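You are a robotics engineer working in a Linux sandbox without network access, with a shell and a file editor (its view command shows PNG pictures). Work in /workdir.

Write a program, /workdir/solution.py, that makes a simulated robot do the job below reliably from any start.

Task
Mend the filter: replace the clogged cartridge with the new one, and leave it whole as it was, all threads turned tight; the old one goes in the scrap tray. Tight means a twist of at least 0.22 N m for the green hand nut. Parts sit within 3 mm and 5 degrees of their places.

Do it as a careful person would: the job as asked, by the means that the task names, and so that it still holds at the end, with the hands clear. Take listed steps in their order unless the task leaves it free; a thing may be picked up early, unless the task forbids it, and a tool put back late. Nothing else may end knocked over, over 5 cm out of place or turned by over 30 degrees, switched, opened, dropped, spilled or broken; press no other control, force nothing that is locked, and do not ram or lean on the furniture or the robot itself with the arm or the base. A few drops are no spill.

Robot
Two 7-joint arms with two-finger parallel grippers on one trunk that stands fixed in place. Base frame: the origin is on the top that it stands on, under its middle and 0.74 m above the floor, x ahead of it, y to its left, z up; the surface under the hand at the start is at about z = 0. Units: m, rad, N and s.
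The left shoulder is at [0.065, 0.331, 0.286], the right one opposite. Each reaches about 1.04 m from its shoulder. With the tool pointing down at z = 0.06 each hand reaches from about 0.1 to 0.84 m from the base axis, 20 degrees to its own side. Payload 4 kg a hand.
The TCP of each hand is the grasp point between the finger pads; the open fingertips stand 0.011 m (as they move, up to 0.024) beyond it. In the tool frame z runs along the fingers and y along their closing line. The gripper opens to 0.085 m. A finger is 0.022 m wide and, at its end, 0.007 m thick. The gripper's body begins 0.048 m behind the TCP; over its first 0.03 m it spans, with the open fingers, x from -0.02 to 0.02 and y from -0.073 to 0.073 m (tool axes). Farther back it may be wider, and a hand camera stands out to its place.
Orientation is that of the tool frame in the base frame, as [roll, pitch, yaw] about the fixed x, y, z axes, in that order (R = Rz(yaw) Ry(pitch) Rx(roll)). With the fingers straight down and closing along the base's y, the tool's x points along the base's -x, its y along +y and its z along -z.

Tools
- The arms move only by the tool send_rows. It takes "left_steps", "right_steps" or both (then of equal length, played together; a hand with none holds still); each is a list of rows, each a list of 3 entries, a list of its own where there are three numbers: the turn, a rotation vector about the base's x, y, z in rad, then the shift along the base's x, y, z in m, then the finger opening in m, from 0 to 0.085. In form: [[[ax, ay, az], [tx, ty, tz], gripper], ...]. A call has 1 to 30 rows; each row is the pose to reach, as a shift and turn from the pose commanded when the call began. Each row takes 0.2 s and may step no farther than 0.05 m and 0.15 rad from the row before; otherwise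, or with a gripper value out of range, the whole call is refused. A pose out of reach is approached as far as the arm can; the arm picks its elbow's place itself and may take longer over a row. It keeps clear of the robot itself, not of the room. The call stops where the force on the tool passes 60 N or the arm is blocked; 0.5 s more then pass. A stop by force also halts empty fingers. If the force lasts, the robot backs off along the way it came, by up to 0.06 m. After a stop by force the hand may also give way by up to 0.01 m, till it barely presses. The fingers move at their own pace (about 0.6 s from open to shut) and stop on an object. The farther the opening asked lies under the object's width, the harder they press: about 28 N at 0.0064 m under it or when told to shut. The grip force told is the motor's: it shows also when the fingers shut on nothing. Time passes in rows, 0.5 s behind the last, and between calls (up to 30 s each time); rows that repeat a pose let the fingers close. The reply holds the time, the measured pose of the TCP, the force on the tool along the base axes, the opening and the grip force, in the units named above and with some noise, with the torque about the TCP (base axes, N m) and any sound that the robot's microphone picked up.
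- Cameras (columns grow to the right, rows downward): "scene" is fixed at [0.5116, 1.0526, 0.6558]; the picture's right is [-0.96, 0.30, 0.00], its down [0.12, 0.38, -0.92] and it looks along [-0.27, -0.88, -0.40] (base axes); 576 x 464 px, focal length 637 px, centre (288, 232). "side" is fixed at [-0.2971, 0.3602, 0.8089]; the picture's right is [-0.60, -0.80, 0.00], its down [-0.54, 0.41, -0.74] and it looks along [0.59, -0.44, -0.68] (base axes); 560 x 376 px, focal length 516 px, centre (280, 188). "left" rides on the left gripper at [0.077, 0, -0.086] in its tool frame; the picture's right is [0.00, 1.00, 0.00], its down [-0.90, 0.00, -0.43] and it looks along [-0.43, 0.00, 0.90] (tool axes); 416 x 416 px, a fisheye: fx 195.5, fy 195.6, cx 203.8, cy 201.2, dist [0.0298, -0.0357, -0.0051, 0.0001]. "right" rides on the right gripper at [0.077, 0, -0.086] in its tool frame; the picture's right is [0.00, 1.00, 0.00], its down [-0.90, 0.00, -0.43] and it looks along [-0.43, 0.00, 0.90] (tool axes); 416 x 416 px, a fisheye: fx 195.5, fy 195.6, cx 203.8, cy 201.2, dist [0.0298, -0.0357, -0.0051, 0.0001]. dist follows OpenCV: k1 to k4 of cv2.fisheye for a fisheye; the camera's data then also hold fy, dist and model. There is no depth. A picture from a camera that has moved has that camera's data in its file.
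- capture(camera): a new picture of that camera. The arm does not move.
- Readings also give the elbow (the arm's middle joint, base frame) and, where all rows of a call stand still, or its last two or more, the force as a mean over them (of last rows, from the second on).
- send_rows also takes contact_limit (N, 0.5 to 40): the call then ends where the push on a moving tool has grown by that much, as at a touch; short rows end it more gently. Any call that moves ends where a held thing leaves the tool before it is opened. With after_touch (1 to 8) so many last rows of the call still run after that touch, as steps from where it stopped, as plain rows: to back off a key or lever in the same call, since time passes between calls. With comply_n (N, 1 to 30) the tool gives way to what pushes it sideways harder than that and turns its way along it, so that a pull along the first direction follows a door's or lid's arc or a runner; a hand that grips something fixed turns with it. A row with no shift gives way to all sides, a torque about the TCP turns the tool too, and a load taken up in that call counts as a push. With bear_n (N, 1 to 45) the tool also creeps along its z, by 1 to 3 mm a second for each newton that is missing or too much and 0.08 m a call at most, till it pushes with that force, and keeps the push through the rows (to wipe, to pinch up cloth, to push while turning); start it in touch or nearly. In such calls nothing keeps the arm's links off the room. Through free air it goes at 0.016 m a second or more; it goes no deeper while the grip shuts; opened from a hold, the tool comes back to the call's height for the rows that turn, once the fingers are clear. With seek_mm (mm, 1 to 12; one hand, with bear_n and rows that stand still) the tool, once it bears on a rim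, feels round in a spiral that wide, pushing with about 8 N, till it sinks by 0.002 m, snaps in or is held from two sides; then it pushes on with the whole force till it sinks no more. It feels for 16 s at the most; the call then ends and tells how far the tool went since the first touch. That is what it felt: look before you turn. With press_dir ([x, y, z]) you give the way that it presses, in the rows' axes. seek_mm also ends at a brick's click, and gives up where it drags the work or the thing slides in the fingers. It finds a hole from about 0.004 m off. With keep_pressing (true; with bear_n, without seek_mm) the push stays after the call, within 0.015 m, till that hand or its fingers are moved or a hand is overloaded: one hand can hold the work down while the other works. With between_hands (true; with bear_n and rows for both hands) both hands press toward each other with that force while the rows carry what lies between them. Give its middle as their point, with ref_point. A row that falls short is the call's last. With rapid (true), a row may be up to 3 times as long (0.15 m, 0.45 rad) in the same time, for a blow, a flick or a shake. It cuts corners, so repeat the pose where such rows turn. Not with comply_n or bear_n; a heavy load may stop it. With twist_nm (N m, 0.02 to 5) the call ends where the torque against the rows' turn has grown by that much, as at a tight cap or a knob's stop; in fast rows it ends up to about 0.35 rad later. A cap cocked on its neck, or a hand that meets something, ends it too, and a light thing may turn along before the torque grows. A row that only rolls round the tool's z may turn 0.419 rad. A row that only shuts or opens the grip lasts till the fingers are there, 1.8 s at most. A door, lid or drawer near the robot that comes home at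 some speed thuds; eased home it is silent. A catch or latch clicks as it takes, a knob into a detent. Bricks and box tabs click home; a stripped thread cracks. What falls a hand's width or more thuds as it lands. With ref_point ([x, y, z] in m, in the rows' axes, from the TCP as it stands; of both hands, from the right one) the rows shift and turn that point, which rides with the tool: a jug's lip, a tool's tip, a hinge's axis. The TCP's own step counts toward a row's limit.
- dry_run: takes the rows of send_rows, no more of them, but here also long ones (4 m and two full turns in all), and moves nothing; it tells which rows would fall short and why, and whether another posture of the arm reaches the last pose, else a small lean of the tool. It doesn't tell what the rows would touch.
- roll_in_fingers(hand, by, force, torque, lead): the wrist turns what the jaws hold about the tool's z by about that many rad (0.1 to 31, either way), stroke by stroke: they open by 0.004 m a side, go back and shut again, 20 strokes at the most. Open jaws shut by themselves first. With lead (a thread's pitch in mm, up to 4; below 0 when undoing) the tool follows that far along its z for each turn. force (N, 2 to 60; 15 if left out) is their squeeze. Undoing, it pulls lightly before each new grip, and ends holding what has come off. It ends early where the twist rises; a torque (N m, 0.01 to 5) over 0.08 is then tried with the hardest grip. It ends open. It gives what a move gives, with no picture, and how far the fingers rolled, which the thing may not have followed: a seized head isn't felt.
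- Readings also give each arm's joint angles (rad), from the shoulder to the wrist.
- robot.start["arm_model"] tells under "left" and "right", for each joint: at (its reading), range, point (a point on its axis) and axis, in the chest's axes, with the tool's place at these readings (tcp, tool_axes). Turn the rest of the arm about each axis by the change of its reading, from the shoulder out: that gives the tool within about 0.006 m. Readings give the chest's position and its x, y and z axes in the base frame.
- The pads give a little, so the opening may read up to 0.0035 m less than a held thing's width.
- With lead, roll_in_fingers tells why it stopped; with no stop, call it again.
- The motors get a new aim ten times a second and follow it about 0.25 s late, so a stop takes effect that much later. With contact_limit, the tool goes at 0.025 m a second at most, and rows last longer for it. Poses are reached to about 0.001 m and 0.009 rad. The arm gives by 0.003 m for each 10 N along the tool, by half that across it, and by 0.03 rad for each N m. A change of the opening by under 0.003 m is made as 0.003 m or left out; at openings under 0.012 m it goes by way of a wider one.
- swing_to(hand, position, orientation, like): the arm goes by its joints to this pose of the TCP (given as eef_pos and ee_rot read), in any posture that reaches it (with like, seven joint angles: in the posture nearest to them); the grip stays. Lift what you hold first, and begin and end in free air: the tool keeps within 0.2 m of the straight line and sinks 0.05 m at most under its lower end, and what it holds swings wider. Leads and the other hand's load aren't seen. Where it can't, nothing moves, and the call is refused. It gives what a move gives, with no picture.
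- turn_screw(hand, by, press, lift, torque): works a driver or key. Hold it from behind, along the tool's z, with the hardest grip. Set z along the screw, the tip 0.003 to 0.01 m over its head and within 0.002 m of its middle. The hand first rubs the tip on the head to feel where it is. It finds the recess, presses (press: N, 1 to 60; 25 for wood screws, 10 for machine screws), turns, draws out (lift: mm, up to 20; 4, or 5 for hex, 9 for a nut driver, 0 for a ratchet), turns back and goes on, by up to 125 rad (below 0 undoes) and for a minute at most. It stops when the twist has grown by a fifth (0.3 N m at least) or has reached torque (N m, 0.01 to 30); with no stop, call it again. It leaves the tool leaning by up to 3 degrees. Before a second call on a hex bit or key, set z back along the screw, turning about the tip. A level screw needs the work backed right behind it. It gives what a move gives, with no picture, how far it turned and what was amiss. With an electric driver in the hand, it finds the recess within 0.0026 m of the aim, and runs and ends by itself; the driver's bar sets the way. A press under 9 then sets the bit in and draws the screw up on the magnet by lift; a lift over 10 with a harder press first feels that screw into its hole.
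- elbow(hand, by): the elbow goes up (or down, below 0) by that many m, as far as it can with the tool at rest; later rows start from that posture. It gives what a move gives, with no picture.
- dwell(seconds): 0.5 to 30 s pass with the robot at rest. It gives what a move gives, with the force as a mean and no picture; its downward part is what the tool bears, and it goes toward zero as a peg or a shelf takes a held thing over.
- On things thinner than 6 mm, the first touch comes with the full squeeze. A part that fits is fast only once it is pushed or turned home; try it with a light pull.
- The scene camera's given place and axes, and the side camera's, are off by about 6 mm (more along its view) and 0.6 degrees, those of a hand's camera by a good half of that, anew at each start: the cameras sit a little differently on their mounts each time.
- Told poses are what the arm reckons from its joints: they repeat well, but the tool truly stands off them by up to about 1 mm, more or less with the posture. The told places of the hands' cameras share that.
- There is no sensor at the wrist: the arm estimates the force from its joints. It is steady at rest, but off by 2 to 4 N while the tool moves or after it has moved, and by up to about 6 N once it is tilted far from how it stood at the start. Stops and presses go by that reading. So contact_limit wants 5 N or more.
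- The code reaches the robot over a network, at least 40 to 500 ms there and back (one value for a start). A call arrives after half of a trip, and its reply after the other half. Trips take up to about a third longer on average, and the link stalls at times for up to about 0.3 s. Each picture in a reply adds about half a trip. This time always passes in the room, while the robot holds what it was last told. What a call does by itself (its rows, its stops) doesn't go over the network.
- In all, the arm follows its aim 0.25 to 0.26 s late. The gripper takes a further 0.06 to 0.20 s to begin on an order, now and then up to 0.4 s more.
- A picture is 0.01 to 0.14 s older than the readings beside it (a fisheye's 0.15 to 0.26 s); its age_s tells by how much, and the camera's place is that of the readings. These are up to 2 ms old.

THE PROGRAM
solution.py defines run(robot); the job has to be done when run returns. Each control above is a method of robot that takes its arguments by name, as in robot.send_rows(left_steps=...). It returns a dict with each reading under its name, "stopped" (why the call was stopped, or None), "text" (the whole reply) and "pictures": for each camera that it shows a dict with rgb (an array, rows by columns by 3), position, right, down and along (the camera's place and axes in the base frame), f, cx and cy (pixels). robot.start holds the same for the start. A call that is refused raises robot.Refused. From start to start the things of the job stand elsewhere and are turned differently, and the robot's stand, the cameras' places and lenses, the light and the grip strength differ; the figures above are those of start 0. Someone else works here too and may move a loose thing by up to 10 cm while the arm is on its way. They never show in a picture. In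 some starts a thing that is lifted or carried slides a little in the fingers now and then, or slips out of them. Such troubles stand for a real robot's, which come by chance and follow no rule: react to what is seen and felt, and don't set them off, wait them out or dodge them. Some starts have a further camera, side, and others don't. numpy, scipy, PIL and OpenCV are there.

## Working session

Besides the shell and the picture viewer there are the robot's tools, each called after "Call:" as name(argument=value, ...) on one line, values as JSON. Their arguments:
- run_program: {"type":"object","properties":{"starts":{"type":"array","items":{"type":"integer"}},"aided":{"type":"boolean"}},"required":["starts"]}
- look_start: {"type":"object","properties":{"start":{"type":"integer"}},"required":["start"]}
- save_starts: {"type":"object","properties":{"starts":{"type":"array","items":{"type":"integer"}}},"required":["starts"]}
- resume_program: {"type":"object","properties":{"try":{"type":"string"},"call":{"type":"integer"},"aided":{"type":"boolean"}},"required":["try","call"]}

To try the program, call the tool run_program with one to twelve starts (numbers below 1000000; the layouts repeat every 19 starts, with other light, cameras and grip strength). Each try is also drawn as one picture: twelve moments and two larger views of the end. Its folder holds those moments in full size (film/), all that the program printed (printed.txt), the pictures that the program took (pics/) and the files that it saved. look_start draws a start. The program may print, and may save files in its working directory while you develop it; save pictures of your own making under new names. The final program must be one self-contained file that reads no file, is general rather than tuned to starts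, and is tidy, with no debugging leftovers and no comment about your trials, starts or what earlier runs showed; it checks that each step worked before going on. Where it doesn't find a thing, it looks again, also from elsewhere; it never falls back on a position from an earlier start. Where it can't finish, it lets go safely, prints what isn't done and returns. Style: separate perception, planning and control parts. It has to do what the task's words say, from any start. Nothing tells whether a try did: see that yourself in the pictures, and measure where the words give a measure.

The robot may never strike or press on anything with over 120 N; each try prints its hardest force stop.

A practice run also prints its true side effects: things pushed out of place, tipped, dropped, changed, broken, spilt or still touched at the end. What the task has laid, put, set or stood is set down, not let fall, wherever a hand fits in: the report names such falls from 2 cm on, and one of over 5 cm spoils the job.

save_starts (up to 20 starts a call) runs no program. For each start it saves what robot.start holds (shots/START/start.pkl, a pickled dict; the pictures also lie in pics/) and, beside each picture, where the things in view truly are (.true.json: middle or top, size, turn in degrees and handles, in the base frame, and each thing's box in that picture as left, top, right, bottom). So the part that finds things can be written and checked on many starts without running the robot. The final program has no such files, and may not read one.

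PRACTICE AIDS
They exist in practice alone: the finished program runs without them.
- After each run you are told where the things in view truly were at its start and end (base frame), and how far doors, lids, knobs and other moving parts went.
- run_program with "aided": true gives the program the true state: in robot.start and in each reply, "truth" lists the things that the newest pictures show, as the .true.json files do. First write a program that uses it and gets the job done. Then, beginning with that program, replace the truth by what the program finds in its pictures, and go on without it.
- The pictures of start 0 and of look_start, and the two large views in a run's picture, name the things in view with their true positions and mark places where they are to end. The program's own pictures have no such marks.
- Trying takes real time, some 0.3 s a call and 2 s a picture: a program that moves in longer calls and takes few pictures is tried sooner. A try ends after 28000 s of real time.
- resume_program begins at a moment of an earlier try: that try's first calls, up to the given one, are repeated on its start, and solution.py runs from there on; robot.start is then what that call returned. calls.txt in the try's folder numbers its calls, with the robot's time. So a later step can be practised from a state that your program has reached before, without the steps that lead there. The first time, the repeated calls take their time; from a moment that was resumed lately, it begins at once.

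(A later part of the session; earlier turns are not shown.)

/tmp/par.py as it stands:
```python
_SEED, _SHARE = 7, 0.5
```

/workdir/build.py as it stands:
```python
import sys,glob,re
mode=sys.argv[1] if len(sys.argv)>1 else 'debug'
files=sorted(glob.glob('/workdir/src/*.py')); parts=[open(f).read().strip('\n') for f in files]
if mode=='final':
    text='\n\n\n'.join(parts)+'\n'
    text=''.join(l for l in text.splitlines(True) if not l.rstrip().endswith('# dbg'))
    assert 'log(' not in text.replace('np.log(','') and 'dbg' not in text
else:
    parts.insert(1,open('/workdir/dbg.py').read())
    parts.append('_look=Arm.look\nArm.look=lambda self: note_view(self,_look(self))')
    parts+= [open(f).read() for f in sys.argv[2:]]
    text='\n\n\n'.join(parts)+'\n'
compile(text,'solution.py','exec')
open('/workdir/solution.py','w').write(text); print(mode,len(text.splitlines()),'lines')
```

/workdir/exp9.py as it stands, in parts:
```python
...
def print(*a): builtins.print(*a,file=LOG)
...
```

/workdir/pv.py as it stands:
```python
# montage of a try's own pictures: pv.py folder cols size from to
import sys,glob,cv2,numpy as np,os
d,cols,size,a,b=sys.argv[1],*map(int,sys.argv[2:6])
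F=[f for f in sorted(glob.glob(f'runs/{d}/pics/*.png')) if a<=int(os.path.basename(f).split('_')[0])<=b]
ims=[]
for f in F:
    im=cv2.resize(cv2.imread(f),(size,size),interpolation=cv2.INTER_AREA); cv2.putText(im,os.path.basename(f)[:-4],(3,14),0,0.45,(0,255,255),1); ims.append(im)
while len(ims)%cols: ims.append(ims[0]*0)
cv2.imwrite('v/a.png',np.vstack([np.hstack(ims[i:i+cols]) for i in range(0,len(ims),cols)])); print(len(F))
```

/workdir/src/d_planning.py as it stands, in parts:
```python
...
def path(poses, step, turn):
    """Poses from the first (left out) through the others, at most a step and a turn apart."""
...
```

View /workdir/v/a.png

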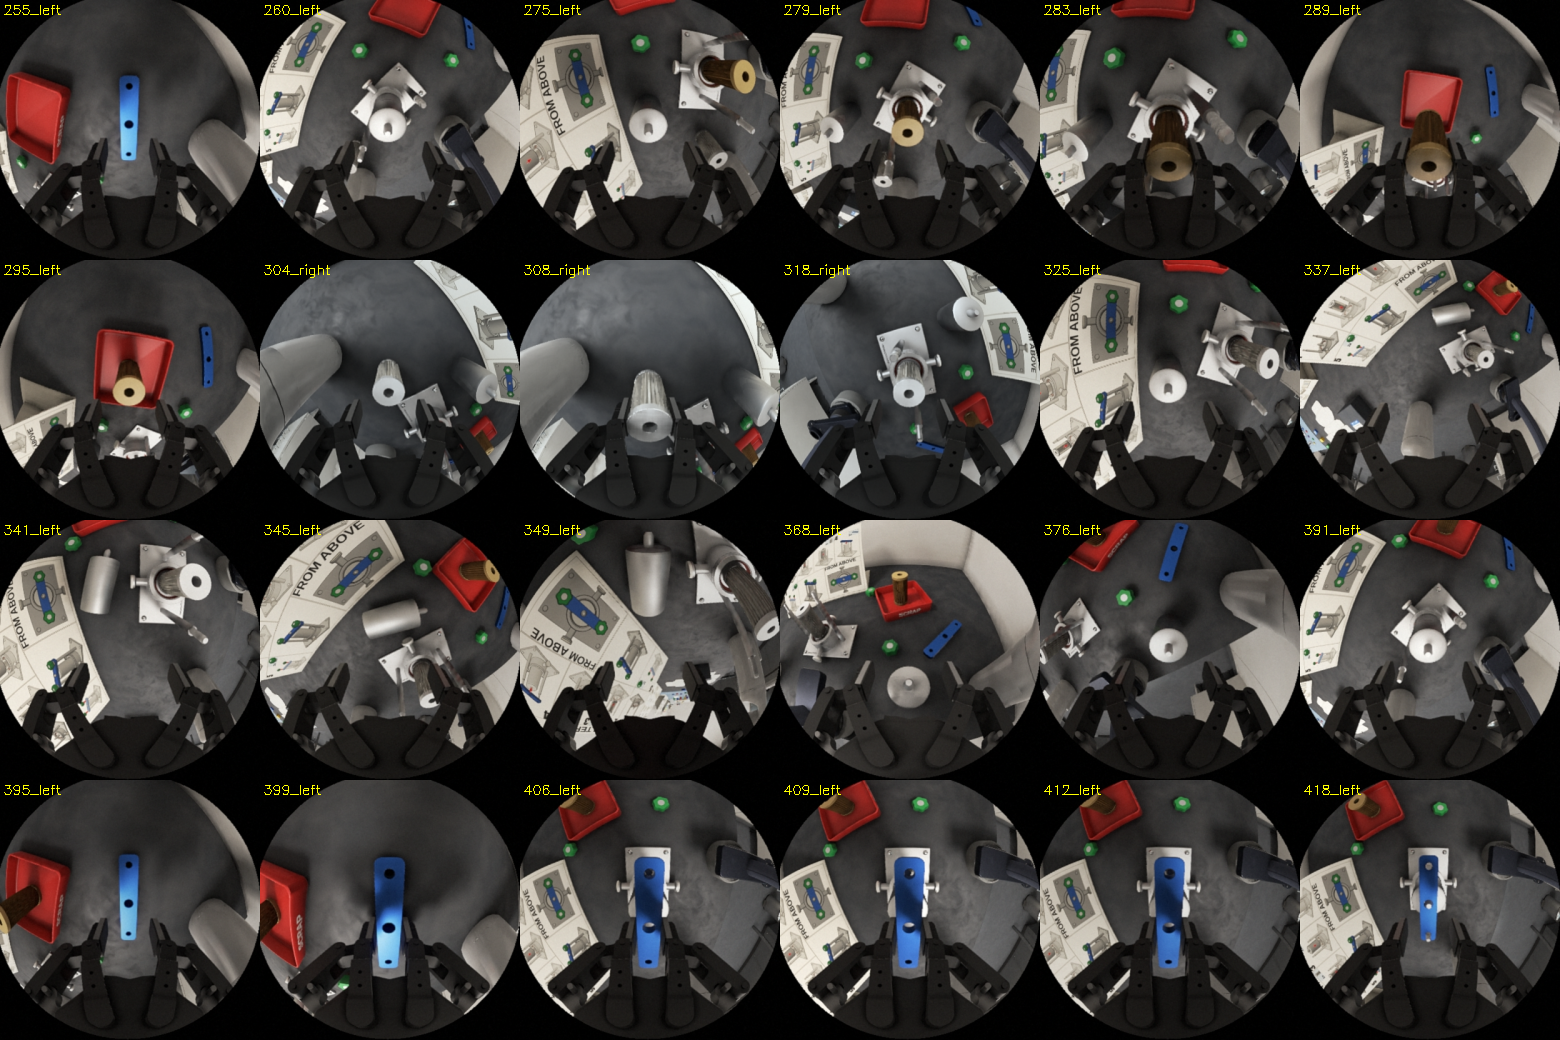

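```bash
cd /workdir && python pv.py 024_start123 5 300 505 560; cp v/a.png v/b.png; sed -n 508,548p runs/024_start123/calls.txt | tr '\n' ';'; python pv.py 024_start121 5 300 360 392; cp v/a.png v/c.png;  python pv.py 024_start124 5 300 345 378; cp v/a.png v/d.png; python - <<'E'
import cv2,numpy as np
cv2.imwrite('v/a.png',np.vstack([cv2.imread(f'v/{x}.png') for x in 'bcd']))
E
```

```text
11
508 1116.2 s send_rows;509 1118.0 s send_rows;510 1123.2 s send_rows;511 1125.4 s send_rows;512 1130.8 s send_rows;513 1132.2 s send_rows;514 1134.0 s send_rows;515 1139.2 s send_rows;516 1141.4 s send_rows;517 1146.7 s send_rows;518 1148.1 s send_rows;519 1149.7 s send_rows;520 1154.9 s send_rows;521 1156.5 s send_rows;522 1161.8 s send_rows;523 1163.2 s send_rows;524 1164.8 s send_rows;525 1170.1 s send_rows;526 1171.9 s send_rows;527 1177.2 s send_rows;528 1178.6 s send_rows;529 1180.3 s send_rows;530 1184.5 s send_rows;531 1186.3 s send_rows;532 1190.5 s send_rows;533 1191.9 s send_rows;534 1193.6 s send_rows;535 1197.8 s send_rows;536 1199.6 s send_rows;537 1203.9 s send_rows;538 1205.2 s send_rows;539 1207.0 s send_rows;540 1211.3 s send_rows;541 1213.0 s send_rows;542 1217.3 s send_rows;543 1218.7 s send_rows;544 1220.4 s send_rows;545 1224.6 s send_rows;546 1226.2 s send_rows;547 1230.5 s send_rows;548 1231.9 s send_rows;7
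6
```

View /workdir/v/a.png

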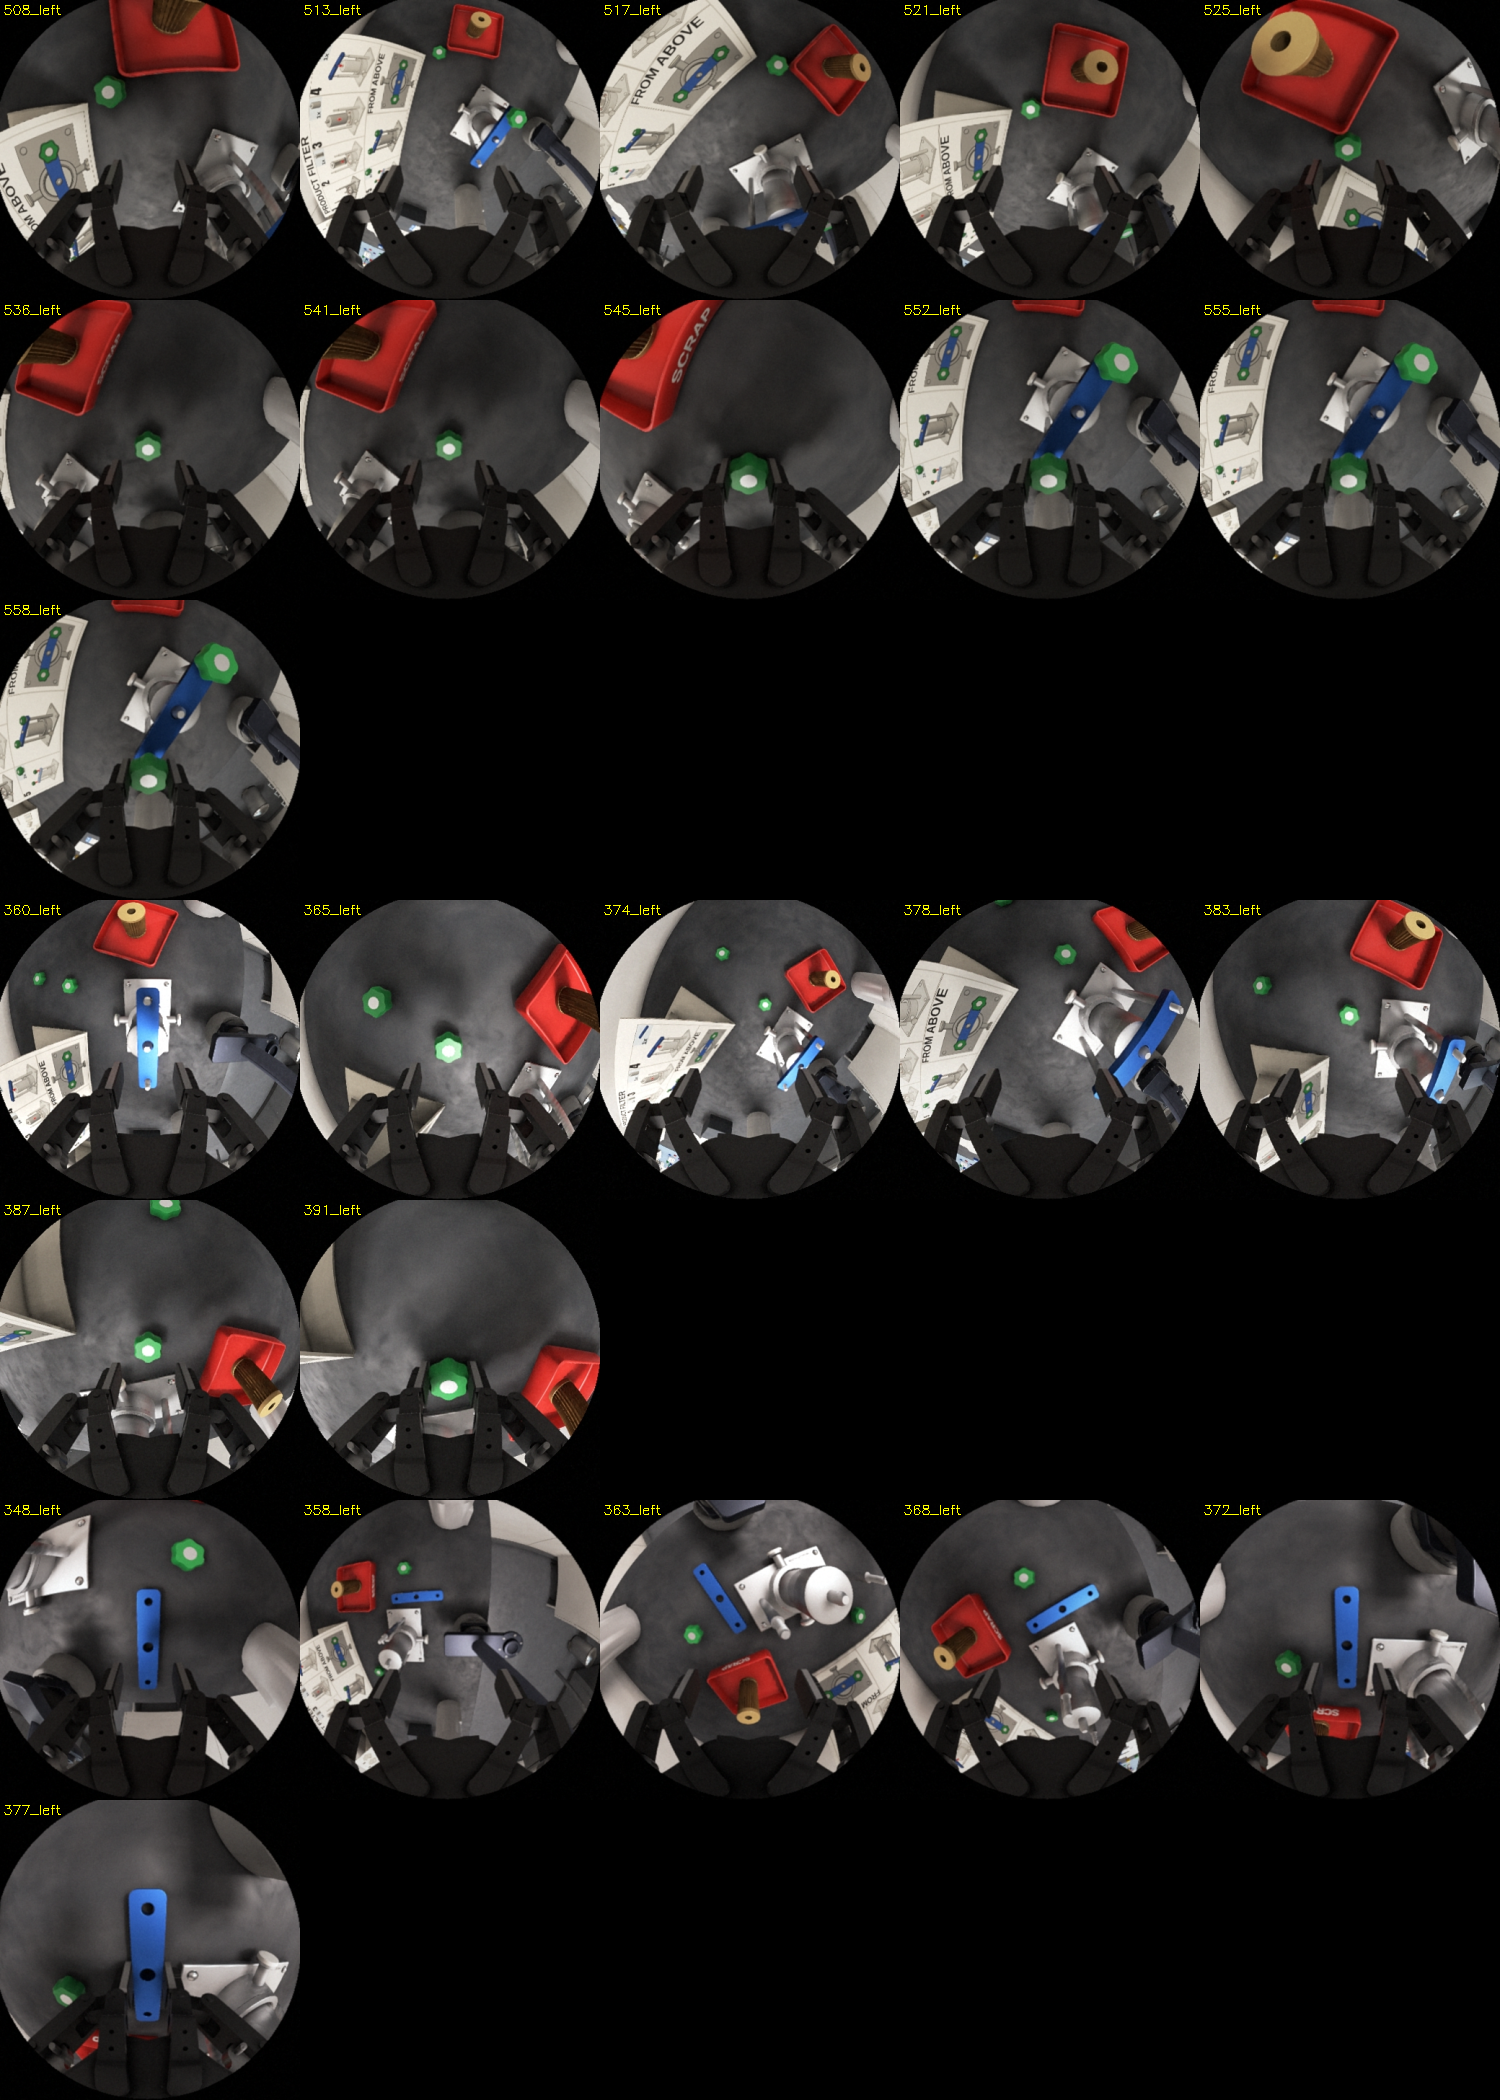

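Call:
run_program(starts=[131,132,133,134,135,136,137,138,139,140,141,142])

```text
start 131: the program ran to its end; ended at 1079 s after 546 calls; force stops 0; side effects: none; picture: runs/025_start131/film.png
truly, at the start (base frame, m): new cartridge middle [0.135, -0.212, 0.048], turned 41.0 degrees; filter bell middle [0.111, -0.07, 0.101], turned 90.0 degrees; clamp yoke middle [0.111, -0.07, 0.146], turned 90.0 degrees; green hand nut middle [0.111, -0.126, 0.165], turned 90.0 degrees; green hand nut middle [0.111, -0.014, 0.165], turned 90.0 degrees; scrap tray top [0.199, 0.096, 0.004], turned -115.0 degrees
truly, at the end (base frame, m): new cartridge middle [0.111, -0.07, 0.088], turned -3.0 degrees; filter bell middle [0.111, -0.07, 0.1], turned 152.0 degrees; clamp yoke middle [0.112, -0.07, 0.146], turned -90.0 degrees; green hand nut middle [0.111, -0.126, 0.165], turned -44.0 degrees; green hand nut middle [0.111, -0.014, 0.165], turned -42.0 degrees; clogged cartridge middle [0.197, 0.097, 0.052], turned 89.0 degrees; scrap tray top [0.199, 0.096, 0.004], turned -115.0 degrees
truly, parts that move: mailer right inner wall turns from 90 (shut) to 0 (open) degrees: 0 at the start, 0 to 0 on the way, 0 at the end; mailer right outer wall turns from 90 (shut) to 0 (open) degrees: -0 at the start, -0 to -0 on the way, -0 at the end; mailer right front ear turns from 90 (shut) to 0 (open) degrees: -0 at the start, -0 to -0 on the way, -0 at the end; mailer front wall turns from 90 (shut) to 0 (open) degrees: 0 at the start, 0 to 0 on the way, 0 at the end; mailer right lid wing turns from 90 (shut) to 0 (open) degrees: 0 at the start, 0 to 0 on the way, 0 at the end
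The filter is mended.

start 132: the program ran to its end; ended at 999 s after 518 calls; force stops 0; side effects: none; picture: runs/025_start132/film.png
truly, at the start (base frame, m): new cartridge middle [0.156, 0.149, 0.048], turned 70.0 degrees; filter bell middle [0.189, -0.03, 0.101], turned -90.0 degrees; clamp yoke middle [0.189, -0.03, 0.146], turned -90.0 degrees; green hand nut middle [0.189, 0.026, 0.165], turned -90.0 degrees; green hand nut middle [0.189, -0.086, 0.165], turned -90.0 degrees; scrap tray top [0.335, -0.237, 0.004], turned 93.0 degrees; filter leaflet middle [0.431, 0.127, 0.133], turned -93.0 degrees; scrap tray middle [0.335, -0.237, 0.018], turned -87.0 degrees
truly, at the end (base frame, m): new cartridge middle [0.189, -0.031, 0.088], turned 55.0 degrees; filter bell middle [0.189, -0.031, 0.1], turned -105.0 degrees; clamp yoke middle [0.189, -0.03, 0.146], turned -90.0 degrees; green hand nut middle [0.189, 0.026, 0.165], turned -72.0 degrees; green hand nut middle [0.189, -0.086, 0.165], turned -131.0 degrees; clogged cartridge middle [0.337, -0.241, 0.052], turned -91.0 degrees; scrap tray top [0.335, -0.237, 0.004], turned 93.0 degrees
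The filter is mended.

start 133: the program ran to its end; ended at 1161 s after 530 calls; force stops 0; side effects: none; picture: runs/025_start133/film.png
truly, at the start (base frame, m): new cartridge middle [0.27, 0.208, 0.048], turned 124.0 degrees; filter bell middle [0.189, 0.07, 0.101], turned -90.0 degrees; clamp yoke middle [0.189, 0.07, 0.146], turned -90.0 degrees; green hand nut middle [0.189, 0.126, 0.165], turned -90.0 degrees; green hand nut middle [0.189, 0.014, 0.165], turned -90.0 degrees; scrap tray top [0.178, -0.125, 0.004], turned 79.0 degrees; filter leaflet middle [0.483, 0.132, 0.133], turned -82.0 degrees
truly, at the end (base frame, m): new cartridge middle [0.189, 0.07, 0.088], turned 108.0 degrees; filter bell middle [0.189, 0.07, 0.1], turned -105.0 degrees; clamp yoke middle [0.189, 0.07, 0.146], turned -90.0 degrees; green hand nut middle [0.189, 0.126, 0.165], turned -75.0 degrees; green hand nut middle [0.189, 0.014, 0.165], turned -135.0 degrees; clogged cartridge middle [0.179, -0.127, 0.052], turned -106.0 degrees; scrap tray top [0.178, -0.125, 0.004], turned 79.0 degrees
truly, parts that move: mailer right inner wall turns from 90 (shut) to 0 (open) degrees: 0 at the start, 0 to 0 on the way, 0 at the end; mailer right lid wing turns from 90 (shut) to 0 (open) degrees: 0 at the start, 0 to 0 on the way, 0 at the end; mailer right back ear turns from 90 (shut) to 0 (open) degrees: 0 at the start, 0 to 0 on the way, 0 at the end; mailer right wall top turns from 90 (shut) to 0 (open) degrees: 0 at the start, 0 to 0 on the way, 0 at the end; mailer right outer wall turns from 90 (shut) to 0 (open) degrees: -0 at the start, -0 to -0 on the way, -0 at the end
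Trouble: the fingers did not close on the left nut.
The filter is mended.

start 134: the program ran to its end; ended at 914 s after 505 calls; force stops 0; side effects: none; picture: runs/025_start134/film.png
truly, at the start (base frame, m): new cartridge middle [0.27, 0.219, 0.048], turned 87.0 degrees; filter bell middle [0.189, 0.07, 0.101], turned -90.0 degrees; clamp yoke middle [0.189, 0.07, 0.146], turned -90.0 degrees; green hand nut middle [0.189, 0.126, 0.165], turned -90.0 degrees; green hand nut middle [0.189, 0.014, 0.165], turned -90.0 degrees; scrap tray top [0.133, -0.161, 0.004], turned 97.0 degrees; filter leaflet middle [0.462, 0.175, 0.133], turned -84.0 degrees; scrap tray middle [0.133, -0.161, 0.018], turned -83.0 degrees
truly, at the end (base frame, m): new cartridge middle [0.189, 0.07, 0.088], turned 72.0 degrees; filter bell middle [0.19, 0.07, 0.1], turned -74.0 degrees; clamp yoke middle [0.19, 0.07, 0.146], turned -90.0 degrees; green hand nut middle [0.189, 0.126, 0.165], turned -55.0 degrees; green hand nut middle [0.189, 0.014, 0.165], turned -136.0 degrees; clogged cartridge middle [0.131, -0.16, 0.052], turned -90.0 degrees; scrap tray top [0.133, -0.161, 0.004], turned 97.0 degrees
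The filter is mended.

start 135: the program ran to its end; ended at 978 s after 527 calls; force stops 0; side effects: none; picture: runs/025_start135/film.png
truly, at the start (base frame, m): new cartridge middle [0.228, 0.16, 0.048], turned -36.0 degrees; filter bell middle [0.139, 0.02, 0.101], turned -90.0 degrees; clamp yoke middle [0.139, 0.02, 0.146], turned -90.0 degrees; green hand nut middle [0.139, 0.076, 0.165], turned -90.0 degrees; green hand nut middle [0.139, -0.036, 0.165], turned -90.0 degrees; scrap tray top [0.269, -0.095, 0.004], turned 89.0 degrees; filter leaflet middle [0.428, 0.256, 0.133], turned -86.0 degrees
truly, at the end (base frame, m): new cartridge middle [0.139, 0.021, 0.088], turned -54.0 degrees; filter bell middle [0.14, 0.02, 0.1], turned -105.0 degrees; clamp yoke middle [0.139, 0.021, 0.146], turned -90.0 degrees; green hand nut middle [0.139, 0.076, 0.165], turned 170.0 degrees; green hand nut middle [0.139, -0.036, 0.165], turned -132.0 degrees; clogged cartridge middle [0.273, -0.095, 0.052], turned -90.0 degrees; scrap tray top [0.269, -0.095, 0.004], turned 89.0 degrees
Trouble: the yoke slipped out of the fingers.
The filter is mended.

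start 136: the program ran to its end; ended at 957 s after 508 calls; force stops 0; side effects: none; picture: runs/025_start136/film.png
truly, at the start (base frame, m): new cartridge middle [0.284, 0.1, 0.048], turned 138.0 degrees; filter bell middle [0.189, -0.03, 0.101], turned -90.0 degrees; clamp yoke middle [0.189, -0.03, 0.146], turned -90.0 degrees; green hand nut middle [0.189, 0.026, 0.165], turned -90.0 degrees; green hand nut middle [0.189, -0.086, 0.165], turned -90.0 degrees; scrap tray top [0.34, -0.118, 0.004], turned 57.0 degrees; filter leaflet middle [0.472, 0.207, 0.133], turned -87.0 degrees; scrap tray middle [0.34, -0.118, 0.018], turned -123.0 degrees
truly, at the end (base frame, m): new cartridge middle [0.189, -0.029, 0.088], turned 107.0 degrees; filter bell middle [0.189, -0.03, 0.1], turned -90.0 degrees; clamp yoke middle [0.189, -0.03, 0.146], turned 90.0 degrees; green hand nut middle [0.189, 0.026, 0.165], turned -135.0 degrees; green hand nut middle [0.189, -0.086, 0.165], turned 162.0 degrees; clogged cartridge middle [0.338, -0.12, 0.052], turned -91.0 degrees; scrap tray top [0.34, -0.118, 0.004], turned 57.0 degrees
truly, parts that move: mailer right inner wall turns from 90 (shut) to 0 (open) degrees: 0 at the start, 0 to 0 on the way, 0 at the end
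The filter is mended.

start 137: the program ran to its end; ended at 890 s after 504 calls; force stops 0; side effects: none; picture: runs/025_start137/film.png
truly, at the start (base frame, m): new cartridge middle [0.089, 0.076, 0.048], turned 141.0 degrees; filter bell middle [0.189, 0.02, 0.101], turned -90.0 degrees; clamp yoke middle [0.189, 0.02, 0.146], turned -90.0 degrees; green hand nut middle [0.189, 0.076, 0.165], turned -90.0 degrees; green hand nut middle [0.189, -0.036, 0.165], turned -90.0 degrees; scrap tray top [0.203, -0.202, 0.004], turned 118.0 degrees; filter leaflet middle [0.421, 0.179, 0.133], turned -88.0 degrees
truly, at the end (base frame, m): new cartridge middle [0.189, 0.02, 0.088], turned 168.0 degrees; filter bell middle [0.189, 0.02, 0.1], turned -74.0 degrees; clamp yoke middle [0.189, 0.02, 0.146], turned -90.0 degrees; green hand nut middle [0.189, 0.076, 0.165], turned -138.0 degrees; green hand nut middle [0.189, -0.036, 0.165], turned -147.0 degrees; clogged cartridge middle [0.197, -0.207, 0.052], turned -105.0 degrees; scrap tray top [0.203, -0.202, 0.004], turned 118.0 degrees
The filter is mended.

start 138: the program ran to its end; ended at 948 s after 511 calls; force stops 0; side effects: none; picture: runs/025_start138/film.png
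truly, at the start (base frame, m): new cartridge middle [0.192, 0.224, 0.048], turned -124.0 degrees; filter bell middle [0.189, -0.03, 0.101], turned -90.0 degrees; clamp yoke middle [0.189, -0.03, 0.146], turned -90.0 degrees; green hand nut middle [0.189, 0.026, 0.165], turned -90.0 degrees; green hand nut middle [0.189, -0.086, 0.165], turned -90.0 degrees; scrap tray top [0.211, -0.273, 0.004], turned 87.0 degrees; filter leaflet middle [0.424, 0.252, 0.133], turned -87.0 degrees; scrap tray middle [0.211, -0.273, 0.018], turned -93.0 degrees
truly, at the end (base frame, m): new cartridge middle [0.189, -0.03, 0.088], turned -139.0 degrees; filter bell middle [0.19, -0.03, 0.1], turned -90.0 degrees; clamp yoke middle [0.189, -0.029, 0.146], turned -90.0 degrees; green hand nut middle [0.189, 0.026, 0.165], turned -133.0 degrees; green hand nut middle [0.189, -0.086, 0.165], turned -135.0 degrees; clogged cartridge middle [0.207, -0.274, 0.052], turned -105.0 degrees; scrap tray top [0.211, -0.273, 0.004], turned 87.0 degrees
truly, parts that move: mailer right inner wall turns from 90 (shut) to 0 (open) degrees: 0 at the start, 0 to 0 on the way, 0 at the end; mailer right wall top turns from 90 (shut) to 0 (open) degrees: 0 at the start, 0 to 0 on the way, 0 at the end
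The filter is mended.

start 139: the program ran to its end; ended at 973 s after 504 calls; force stops 0; side effects: none; picture: runs/025_start139/film.png
truly, at the start (base frame, m): new cartridge middle [0.321, 0.137, 0.048], turned 69.0 degrees; filter bell middle [0.189, 0.07, 0.101], turned -90.0 degrees; clamp yoke middle [0.189, 0.07, 0.146], turned -90.0 degrees; green hand nut middle [0.189, 0.126, 0.165], turned -90.0 degrees; green hand nut middle [0.189, 0.014, 0.165], turned -90.0 degrees; scrap tray top [0.206, -0.124, 0.004], turned 97.0 degrees; filter leaflet middle [0.522, 0.199, 0.133], turned -94.0 degrees; scrap tray middle [0.206, -0.124, 0.018], turned -83.0 degrees
truly, at the end (base frame, m): new cartridge middle [0.189, 0.07, 0.088], turned 55.0 degrees; filter bell middle [0.189, 0.07, 0.1], turned -90.0 degrees; clamp yoke middle [0.189, 0.071, 0.146], turned -90.0 degrees; green hand nut middle [0.189, 0.126, 0.165], turned 175.0 degrees; green hand nut middle [0.189, 0.014, 0.165], turned -139.0 degrees; clogged cartridge middle [0.202, -0.127, 0.052], turned -105.0 degrees; scrap tray top [0.206, -0.124, 0.004], turned 97.0 degrees
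truly, parts that move: mailer right inner wall turns from 90 (shut) to 0 (open) degrees: 0 at the start, 0 to 0 on the way, 0 at the end
The filter is mended.

start 140: the program ran to its end; ended at 909 s after 510 calls; force stops 0; side effects: none; picture: runs/025_start140/film.png
truly, at the start (base frame, m): new cartridge middle [0.186, 0.186, 0.048], turned -166.0 degrees; filter bell middle [0.189, -0.03, 0.101], turned -90.0 degrees; clamp yoke middle [0.189, -0.03, 0.146], turned -90.0 degrees; green hand nut middle [0.189, 0.026, 0.165], turned -90.0 degrees; green hand nut middle [0.189, -0.086, 0.165], turned -90.0 degrees; scrap tray top [0.211, -0.225, 0.004], turned 68.0 degrees; filter leaflet middle [0.46, 0.198, 0.133], turned -98.0 degrees
truly, at the end (base frame, m): new cartridge middle [0.189, -0.03, 0.088], turned 179.0 degrees; filter bell middle [0.189, -0.03, 0.1], turned -75.0 degrees; clamp yoke middle [0.19, -0.031, 0.146], turned -90.0 degrees; green hand nut middle [0.189, 0.026, 0.165], turned -146.0 degrees; green hand nut middle [0.189, -0.086, 0.165], turned -141.0 degrees; clogged cartridge middle [0.213, -0.227, 0.052], turned -105.0 degrees; scrap tray top [0.211, -0.225, 0.004], turned 68.0 degrees
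truly, parts that move: mailer right inner wall turns from 90 (shut) to 0 (open) degrees: 0 at the start, 0 to 0 on the way, 0 at the end
The filter is mended.

start 141: the program ran to its end; ended at 983 s after 484 calls; force stops 0; side effects: none; picture: runs/025_start141/film.png
truly, at the start (base frame, m): new cartridge middle [0.157, -0.246, 0.048], turned 153.0 degrees; filter bell middle [0.111, -0.07, 0.101], turned 90.0 degrees; clamp yoke middle [0.111, -0.07, 0.146], turned 90.0 degrees; green hand nut middle [0.111, -0.126, 0.165], turned 90.0 degrees; green hand nut middle [0.111, -0.014, 0.165], turned 90.0 degrees; scrap tray top [0.181, 0.138, 0.004], turned -113.0 degrees; label middle [0.155, -0.575, 0.075], turned 90.0 degrees; label feeder middle [0.11, -0.575, 0.038], turned 90.0 degrees; mailer right inner wall middle [0.196, -0.712, 0.002], turned to 0.0 degrees (shut 90.0, open 0.0)
truly, at the end (base frame, m): new cartridge middle [0.111, -0.07, 0.088], turned -22.0 degrees; filter bell middle [0.11, -0.07, 0.101], turned -124.0 degrees; clamp yoke middle [0.111, -0.07, 0.146], turned 90.0 degrees; green hand nut middle [0.263, 0.118, 0.013], turned -66.0 degrees; green hand nut middle [0.327, -0.206, 0.013], turned 90.0 degrees; clogged cartridge middle [0.177, 0.14, 0.052], turned 45.0 degrees; scrap tray top [0.181, 0.138, 0.004], turned -113.0 degrees
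truly, parts that move: mailer right inner wall turns from 90 (shut) to 0 (open) degrees: 0 at the start, 0 to 0 on the way, 0 at the end; mailer right wall top turns from 90 (shut) to 0 (open) degrees: 0 at the start, 0 to 0 on the way, 0 at the end; mailer right front ear turns from 90 (shut) to 0 (open) degrees: -0 at the start, -0 to -0 on the way, -0 at the end; mailer right outer wall turns from 90 (shut) to 0 (open) degrees: -0 at the start, -0 to -0 on the way, -0 at the end
Trouble: the new cartridge slipped out of the fingers.
Trouble: the bell slipped out of the fingers.
Trouble: the right arm did not get where it was sent (None).
Trouble: no hand gets to the right nut.
Trouble: no hand gets to the right nut.
Trouble: no hand gets to the right nut.
Trouble: no hand gets to the right nut.
Trouble: no hand gets to the right nut.
Trouble: no hand gets to the right nut.
Not done: screw on the right nut; screw on the left nut; check that the right nut is tight; check that the left nut is tight; check that the clogged cartridge is in the tray.

start 142: the program ran to its end; ended at 951 s after 508 calls; force stops 0; side effects: none; picture: runs/025_start142/film.png
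truly, at the start (base frame, m): new cartridge middle [0.162, 0.231, 0.048], turned 64.0 degrees; filter bell middle [0.189, 0.07, 0.101], turned -90.0 degrees; clamp yoke middle [0.189, 0.07, 0.146], turned -90.0 degrees; green hand nut middle [0.189, 0.126, 0.165], turned -90.0 degrees; green hand nut middle [0.189, 0.014, 0.165], turned -90.0 degrees; scrap tray top [0.331, -0.134, 0.004], turned 112.0 degrees; filter leaflet middle [0.456, 0.218, 0.133], turned -78.0 degrees; scrap tray middle [0.331, -0.134, 0.018], turned -68.0 degrees
truly, at the end (base frame, m): new cartridge middle [0.189, 0.07, 0.088], turned 64.0 degrees; filter bell middle [0.189, 0.07, 0.1], turned -75.0 degrees; clamp yoke middle [0.189, 0.07, 0.146], turned -91.0 degrees; green hand nut middle [0.189, 0.126, 0.165], turned -113.0 degrees; green hand nut middle [0.189, 0.014, 0.165], turned 170.0 degrees; clogged cartridge middle [0.332, -0.136, 0.052], turned -91.0 degrees; scrap tray top [0.331, -0.134, 0.004], turned 112.0 degrees
The filter is mended.
```

```bash
cd /workdir; s=141; ls runs/025_start$s/pics/*.png | xargs -n1 basename | sed 's/.png//; s/_left/l/; s/_right/r/' | tr '\n' ' '; python pv.py 025_start141 7 225 280 700; tail -30 runs/025_start141/calls.txt | tr '\n' ';'; cat mk.sh hooks/resume.py
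```

```text
000l 000r 000_scene 000_side 007r 011r 014r 020r 024r 027r 031r 035r 042l 045l 051l 054l 058l 062l 065l 073r 158r 162r 241r 246r 250r 261r 265r 280r 285r 290r 295r 300r 309l 313l 322l 327l 332l 341r 366r 370r 374r 383r 389r 401r 405r 409r 414r 434r 438r 442r 446r 467r 472r 487r 492r 496r 507r 511r 515r 519r 523r 34
455 921.5 s dry_run;456 922.5 s send_rows;457 925.6 s send_rows;458 926.0 s capture;459 926.6 s dry_run;460 928.4 s send_rows;461 930.6 s send_rows;462 931.0 s capture;463 933.8 s dry_run;464 934.9 s send_rows;465 937.9 s send_rows;466 938.2 s capture;467 938.9 s dry_run;468 940.5 s send_rows;469 943.0 s send_rows;470 943.3 s capture;471 948.2 s send_rows;472 949.5 s send_rows;473 953.0 s send_rows;474 954.1 s send_rows;475 958.0 s send_rows;476 959.1 s send_rows;477 963.0 s send_rows;478 964.0 s send_rows;479 968.2 s send_rows;480 969.2 s send_rows;481 973.6 s send_rows;482 974.7 s send_rows;483 976.3 s send_rows;484 983.3 s swing_to;#!/bin/bash
# mk.sh folder time count "{'yoke':(x,y,0)}"
echo "_FOLDER,_TIME,_COUNT,_LOST='$1',$2,$3,$4" > /tmp/par.py; python build.py debug hooks/resume.py /tmp/par.py
awk -v t=$2 '$2<=t' runs/$1/calls.txt | tail -1
import re as _re
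def _restore(self):
    d='/workdir/runs/'+_FOLDER; R=[]
    with open(d+'/views.pkl','rb') as f:
        while True:
            try: R.append(_pickle.load(f))
            except EOFError: break
    M={r['side']:r['mount'] for r in R}
    V=[View(r['picture'],M[r['side']]) for r in R if not np.any(r['mount']) and r['position'][2]>0.3]
    s=open(d+'/log.txt').read(); i=s.index('survey {'); t=s[i:s.index('STEP',i)]
    n=[float(x) for x in _re.findall(r'-?\d+\.\d*',t)]
    st=np.array(n[6:12]).reshape(2,3); c=st.mean(0)
    b=self.bench=Bench({'left':st,'right':np.array(n[:6]).reshape(2,3)},TableMap(V,c),find_tray(V,c,0.35))
    b.parts=[*self.nuts,self.yoke,self.bell,self.old,self.new]
    for p in b.parts: p.become(b.seat(p,'left'))
    self.new.centre=np.array(n[-4:-1]); self.main=max(SIDES,key=lambda side: apart(shoulder(side),b.tray.centre))
    for k,a in self.arms.items(): a.mount=M[k]; a.width=b.width[k]; a.opening=min(WIDEST,a.gap)
    P={p.name:p for p in b.parts}; last=None
    for l in s.splitlines():
        m=_re.match(r'\s*([\d.]+) ',l)
        if not m: continue
        if float(m[1])>_TIME: break
        if 'STEP' in l: last=l.split('STEP ')[1]
        m=_re.search(r'(?:->|found) ([a-z ]+) \[([^\]]*)\] h ([-\d.]+) p ([-\d.]+)',l)
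        if m:
            p=P[m[1]]; p.centre=np.array([float(x) for x in m[2].split()])/1000; p.heading=math.radians(float(m[3])); p.pitch=math.radians(float(m[4])); p.lost=False
    for name,near in _LOST.items(): P[name].lose(np.array(near))
    self.use(self.main); log('restored',last,[part_text(p) for p in b.parts]); return last
_steps=Mender.steps
def _later(self):
    last=_restore(self); S=_steps(self); i=[w for w,_,_ in S].index(last); return S[i:i+_COUNT]
Mender.steps=_later
```

View /workdir/v/a.png

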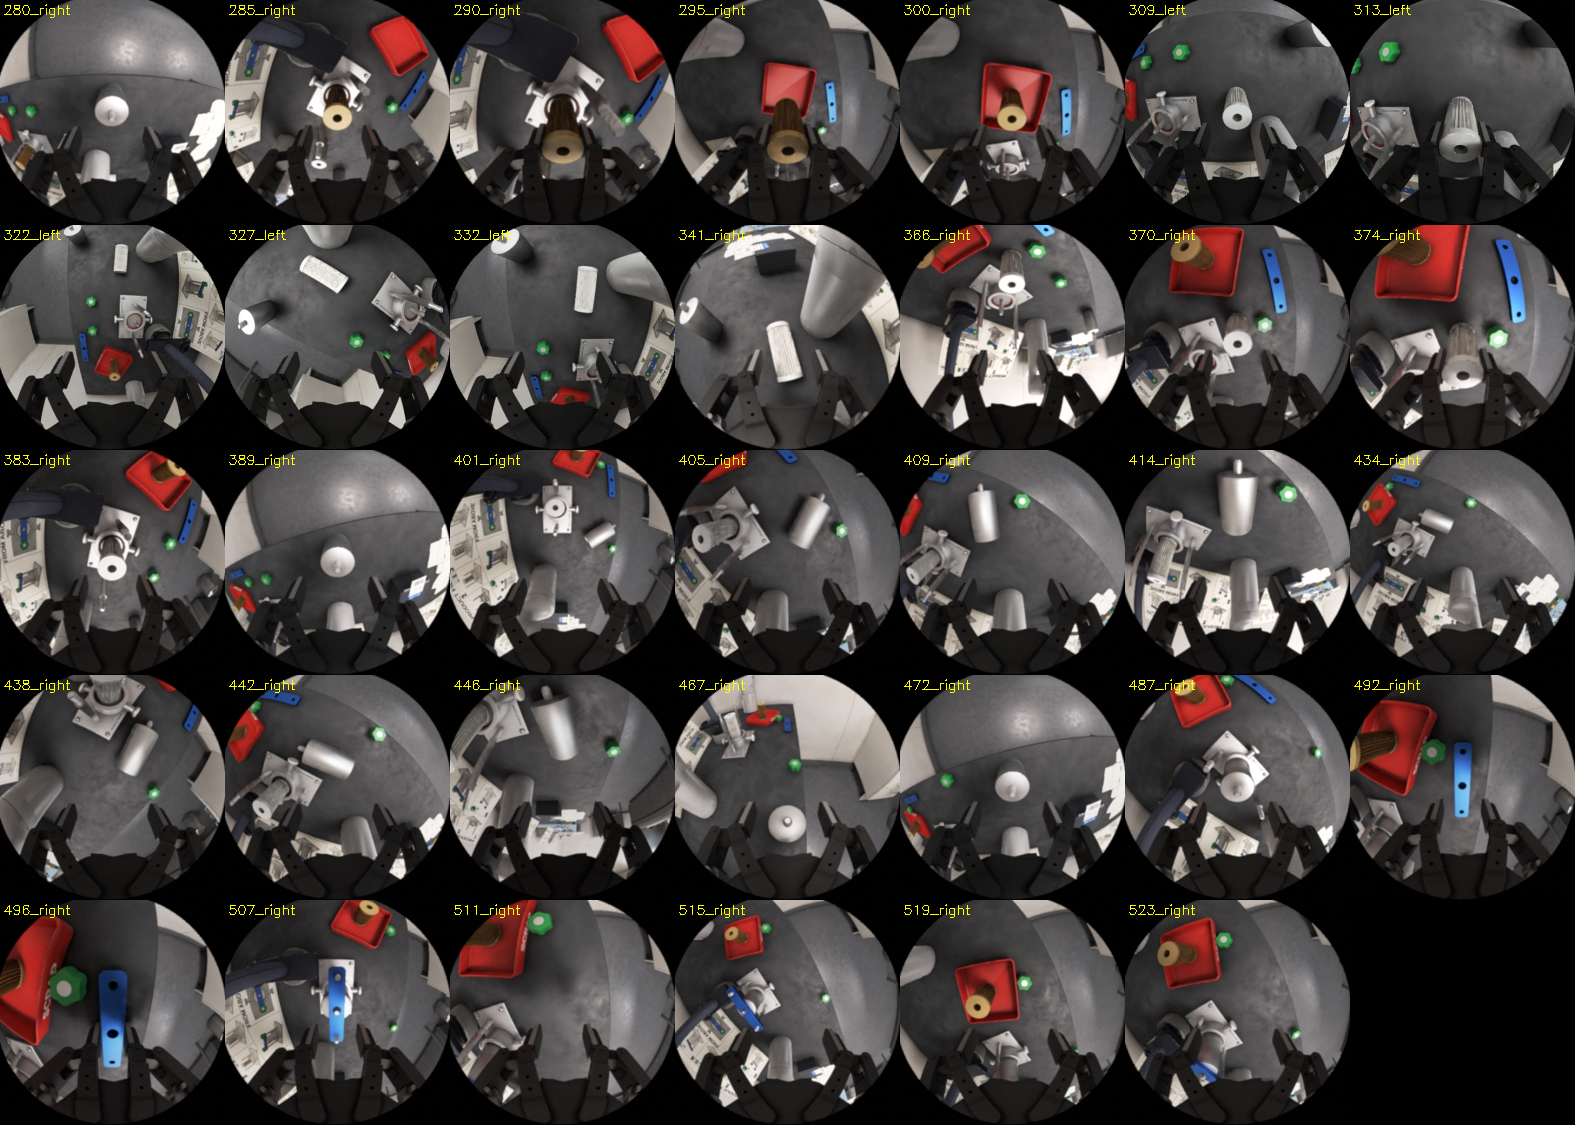

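```bash
cd /workdir && python build.py debug && cat dbg.py | head -50; cat lg.sh
```

```text
debug 1737 lines
import pickle as _pickle, time as _time
_LOG = open('log.txt', 'w', buffering=1); _T0 = _time.time(); _STATE = {'clock': 0, 'truth': {}, 'n': 0, 'reply': None}
np.set_printoptions(precision=4, suppress=True, linewidth=200)
def log(*a): print('%6.1f' % _STATE['clock'], *a, file=_LOG)
def pose_text(p): return '%s yaw %.0f lean %.0f' % ((p.position * 1000).round(1), math.degrees(p.yaw), math.degrees(p.lean))
def part_text(p): return '%s %s h %.1f p %.0f' % (p.name, (p.centre * 1000).round(1), math.degrees(p.heading), math.degrees(p.pitch)) + (' r %.0f' % math.degrees(p.roll) if p.roll else '')
def note_reply(arm, reply):
    _STATE['clock'] = reply.get('clock', 0); _STATE['reply'] = reply
    k = arm.side; text = reply.get('text', '')
    i = text.lower().find('sound'); snd = text[i:i + 90].replace('\n', ' ') if i >= 0 else ''
    print('%6.1f' % _STATE['clock'], '        .', k, pose_text(arm.pose), 'gap %.1f' % (arm.gap * 1000), 'gf', reply.get(k + '_gripper_force'), 'F', reply.get(k + '_ft_force'), 'tw %.3f' % arm.twist,
          'elb', arm.elbow.round(2), 'q7', reply[k + '_joint angles'][6], arm.stopped or '', snd, file=_LOG)
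    for t in reply.get('truth', []) or []:
        if 'centre' not in t or t['name'] in ('filter leaflet',): continue
        row = (t['name'], tuple(t['centre']), t.get('tilt'), round(t.get('yaw', 0) / 3))
        if row not in _STATE['truth']:
            _STATE['truth'][row] = 1; print('%6.1f' % _STATE['clock'], '        T', t['name'], t['centre'], 'yaw', t.get('yaw'), 'tilt', t.get('tilt'), file=_LOG)
def note_view(arm, view):
    _STATE['n'] += 1; log('        pic', _STATE['n'])
    with open('views.pkl', 'ab') as f: _pickle.dump(dict(n=_STATE['n'], side=arm.side, picture=view.picture, mount=arm.mount, position=arm.position, axes=arm.axes, gap=arm.gap, truth=_STATE['reply'].get('truth'), clock=_STATE['clock']), f)
    return view
#!/bin/bash
# lg.sh folder [from] [to] [all]
awk -v a=${2:-0} -v b=${3:-99999} '$1>=a && $1<=b' runs/$1/log.txt | if [ -z "$4" ]; then grep -v -E '  \. (left|right)|  pic |  match |  fit |undo rise|do up|    T '; else cat; fi | sed -E "s/stopped in row ([0-9]+) \((left|right) hand\): the force on the tool changed.*/TOUCH/; s/np.float64//g; s/array//g" | cut -c1-${W:-190}
```

Call:
run_program(starts=[141,123])

```text
start 141: the program ran to its end; ended at 1171 s after 570 calls; force stops 0; side effects: none; picture: runs/026_start141/film.png
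truly, at the start (base frame, m): new cartridge middle [0.157, -0.246, 0.048], turned 153.0 degrees; filter bell middle [0.111, -0.07, 0.101], turned 90.0 degrees; clamp yoke middle [0.111, -0.07, 0.146], turned 90.0 degrees; green hand nut middle [0.111, -0.126, 0.165], turned 90.0 degrees; green hand nut middle [0.111, -0.014, 0.165], turned 90.0 degrees; scrap tray top [0.181, 0.138, 0.004], turned -113.0 degrees; label middle [0.155, -0.575, 0.075], turned 90.0 degrees; label feeder middle [0.11, -0.575, 0.038], turned 90.0 degrees; mailer right inner wall middle [0.196, -0.712, 0.002], turned to 0.0 degrees (shut 90.0, open 0.0)
truly, at the end (base frame, m): new cartridge middle [0.11, -0.07, 0.088], turned 78.0 degrees; filter bell middle [0.111, -0.069, 0.1], turned 151.0 degrees; clamp yoke middle [0.111, -0.069, 0.146], turned 90.0 degrees; green hand nut middle [0.111, -0.126, 0.165], turned -49.0 degrees; green hand nut middle [0.111, -0.014, 0.165], turned 147.0 degrees; clogged cartridge middle [0.176, 0.141, 0.052], turned 82.0 degrees; scrap tray top [0.181, 0.138, 0.004], turned -113.0 degrees
truly, parts that move: mailer right inner wall turns from 90 (shut) to 0 (open) degrees: 0 at the start, 0 to 0 on the way, 0 at the end
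Trouble: the left nut slipped out of the fingers.
Trouble: the left nut slipped out of the fingers.
The filter is mended.

start 123: the program ran to its end; ended at 1179 s after 531 calls; force stops 0; side effects: none; picture: runs/026_start123/film.png
truly, at the start (base frame, m): new cartridge middle [0.162, 0.231, 0.048], turned 64.0 degrees; filter bell middle [0.189, 0.07, 0.101], turned -90.0 degrees; clamp yoke middle [0.189, 0.07, 0.146], turned -90.0 degrees; green hand nut middle [0.189, 0.126, 0.165], turned -90.0 degrees; green hand nut middle [0.189, 0.014, 0.165], turned -90.0 degrees; scrap tray top [0.331, -0.134, 0.004], turned 112.0 degrees; filter leaflet middle [0.456, 0.218, 0.133], turned -78.0 degrees
truly, at the end (base frame, m): new cartridge middle [0.189, 0.07, 0.088], turned 64.0 degrees; filter bell middle [0.188, 0.07, 0.1], turned -105.0 degrees; clamp yoke middle [0.189, 0.069, 0.146], turned -90.0 degrees; green hand nut middle [0.189, 0.126, 0.165], turned -76.0 degrees; green hand nut middle [0.189, 0.014, 0.165], turned 162.0 degrees; clogged cartridge middle [0.333, -0.131, 0.052], turned -91.0 degrees; scrap tray top [0.331, -0.134, 0.004], turned 112.0 degrees
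Trouble: the fingers did not close on the left nut.
The filter is mended.
```

```bash
cd /workdir && cat > cm.py <<'E'
# calls of a try between two pictures
import sys,glob,os
d,a,b=sys.argv[1],int(sys.argv[2]),int(sys.argv[3])
P=sorted(int(os.path.basename(f).split('_')[0]) for f in glob.glob(f'runs/{d}/pics/*.png')); P=[p for p in P if p]
k=0;on=False
for l in open(f'runs/{d}/calls.txt'):
    w=l.split(); tag=''
    if w[-1]=='capture':
        tag='<pic %d>'%P[k]; on=a<=P[k]<b or (P[k]==b and on and 2); k+=1
    if on: print(w[0],w[1],w[-1][:4],tag,end='; ')
    if on==2: break
print()
E
python cm.py 025_start141 414 434; python cm.py 024_start123 349 376;  python cm.py 024_start123 525 536; cat runs/024_start123/printed.txt
```

```text
365 742.1 capt <pic 414>; 366 747.2 send ; 367 749.2 send ; 368 750.5 send ; 369 751.9 send ; 370 755.3 dry_ ; 371 757.1 send ; 372 763.4 send ; 373 766.4 dry_ ; 374 768.2 send ; 375 769.5 elbo ; 376 770.5 send ; 377 772.7 send ; 378 774.2 send ; 379 775.4 send ; 380 775.9 dry_ ; 381 776.9 send ; 382 781.3 elbo ; 383 784.9 send ; 384 785.2 capt <pic 434>; 
302 685.7 capt <pic 349>; 303 691.0 send ; 304 693.2 send ; 305 694.6 send ; 306 696.4 send ; 307 701.4 dry_ ; 308 702.0 dry_ ; 309 702.7 dry_ ; 310 703.3 dry_ ; 311 706.1 send ; 312 711.3 send ; 313 716.1 dry_ ; 314 717.3 send ; 315 720.9 send ; 316 725.9 send ; 317 729.5 send ; 318 731.2 send ; 319 733.4 send ; 320 733.9 capt <pic 368>; 321 735.8 send ; 322 737.4 send ; 323 739.9 dry_ ; 324 741.0 send ; 325 742.3 elbo ; 326 745.9 send ; 327 746.4 capt <pic 376>; 
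470 1038.5 capt <pic 525>; 471 1042.3 send ; 472 1043.8 send ; 473 1045.5 send ; 474 1047.3 dry_ ; 475 1049.4 send ; 476 1053.4 send ; 477 1058.3 send ; 478 1062.0 send ; 479 1063.8 send ; 480 1065.5 send ; 481 1066.0 capt <pic 536>; 
Trouble: the bell slipped out of the fingers.
Trouble: the left arm did not get where it was sent (None).
The filter is mended.
```

```bash
cd /workdir && cat > solution.py <<'E'
def run(robot):
    s = robot.start
    print(s.get("text", "")[:1200])
    raise SystemError("probe only")
E
```

```text
(no output)
```

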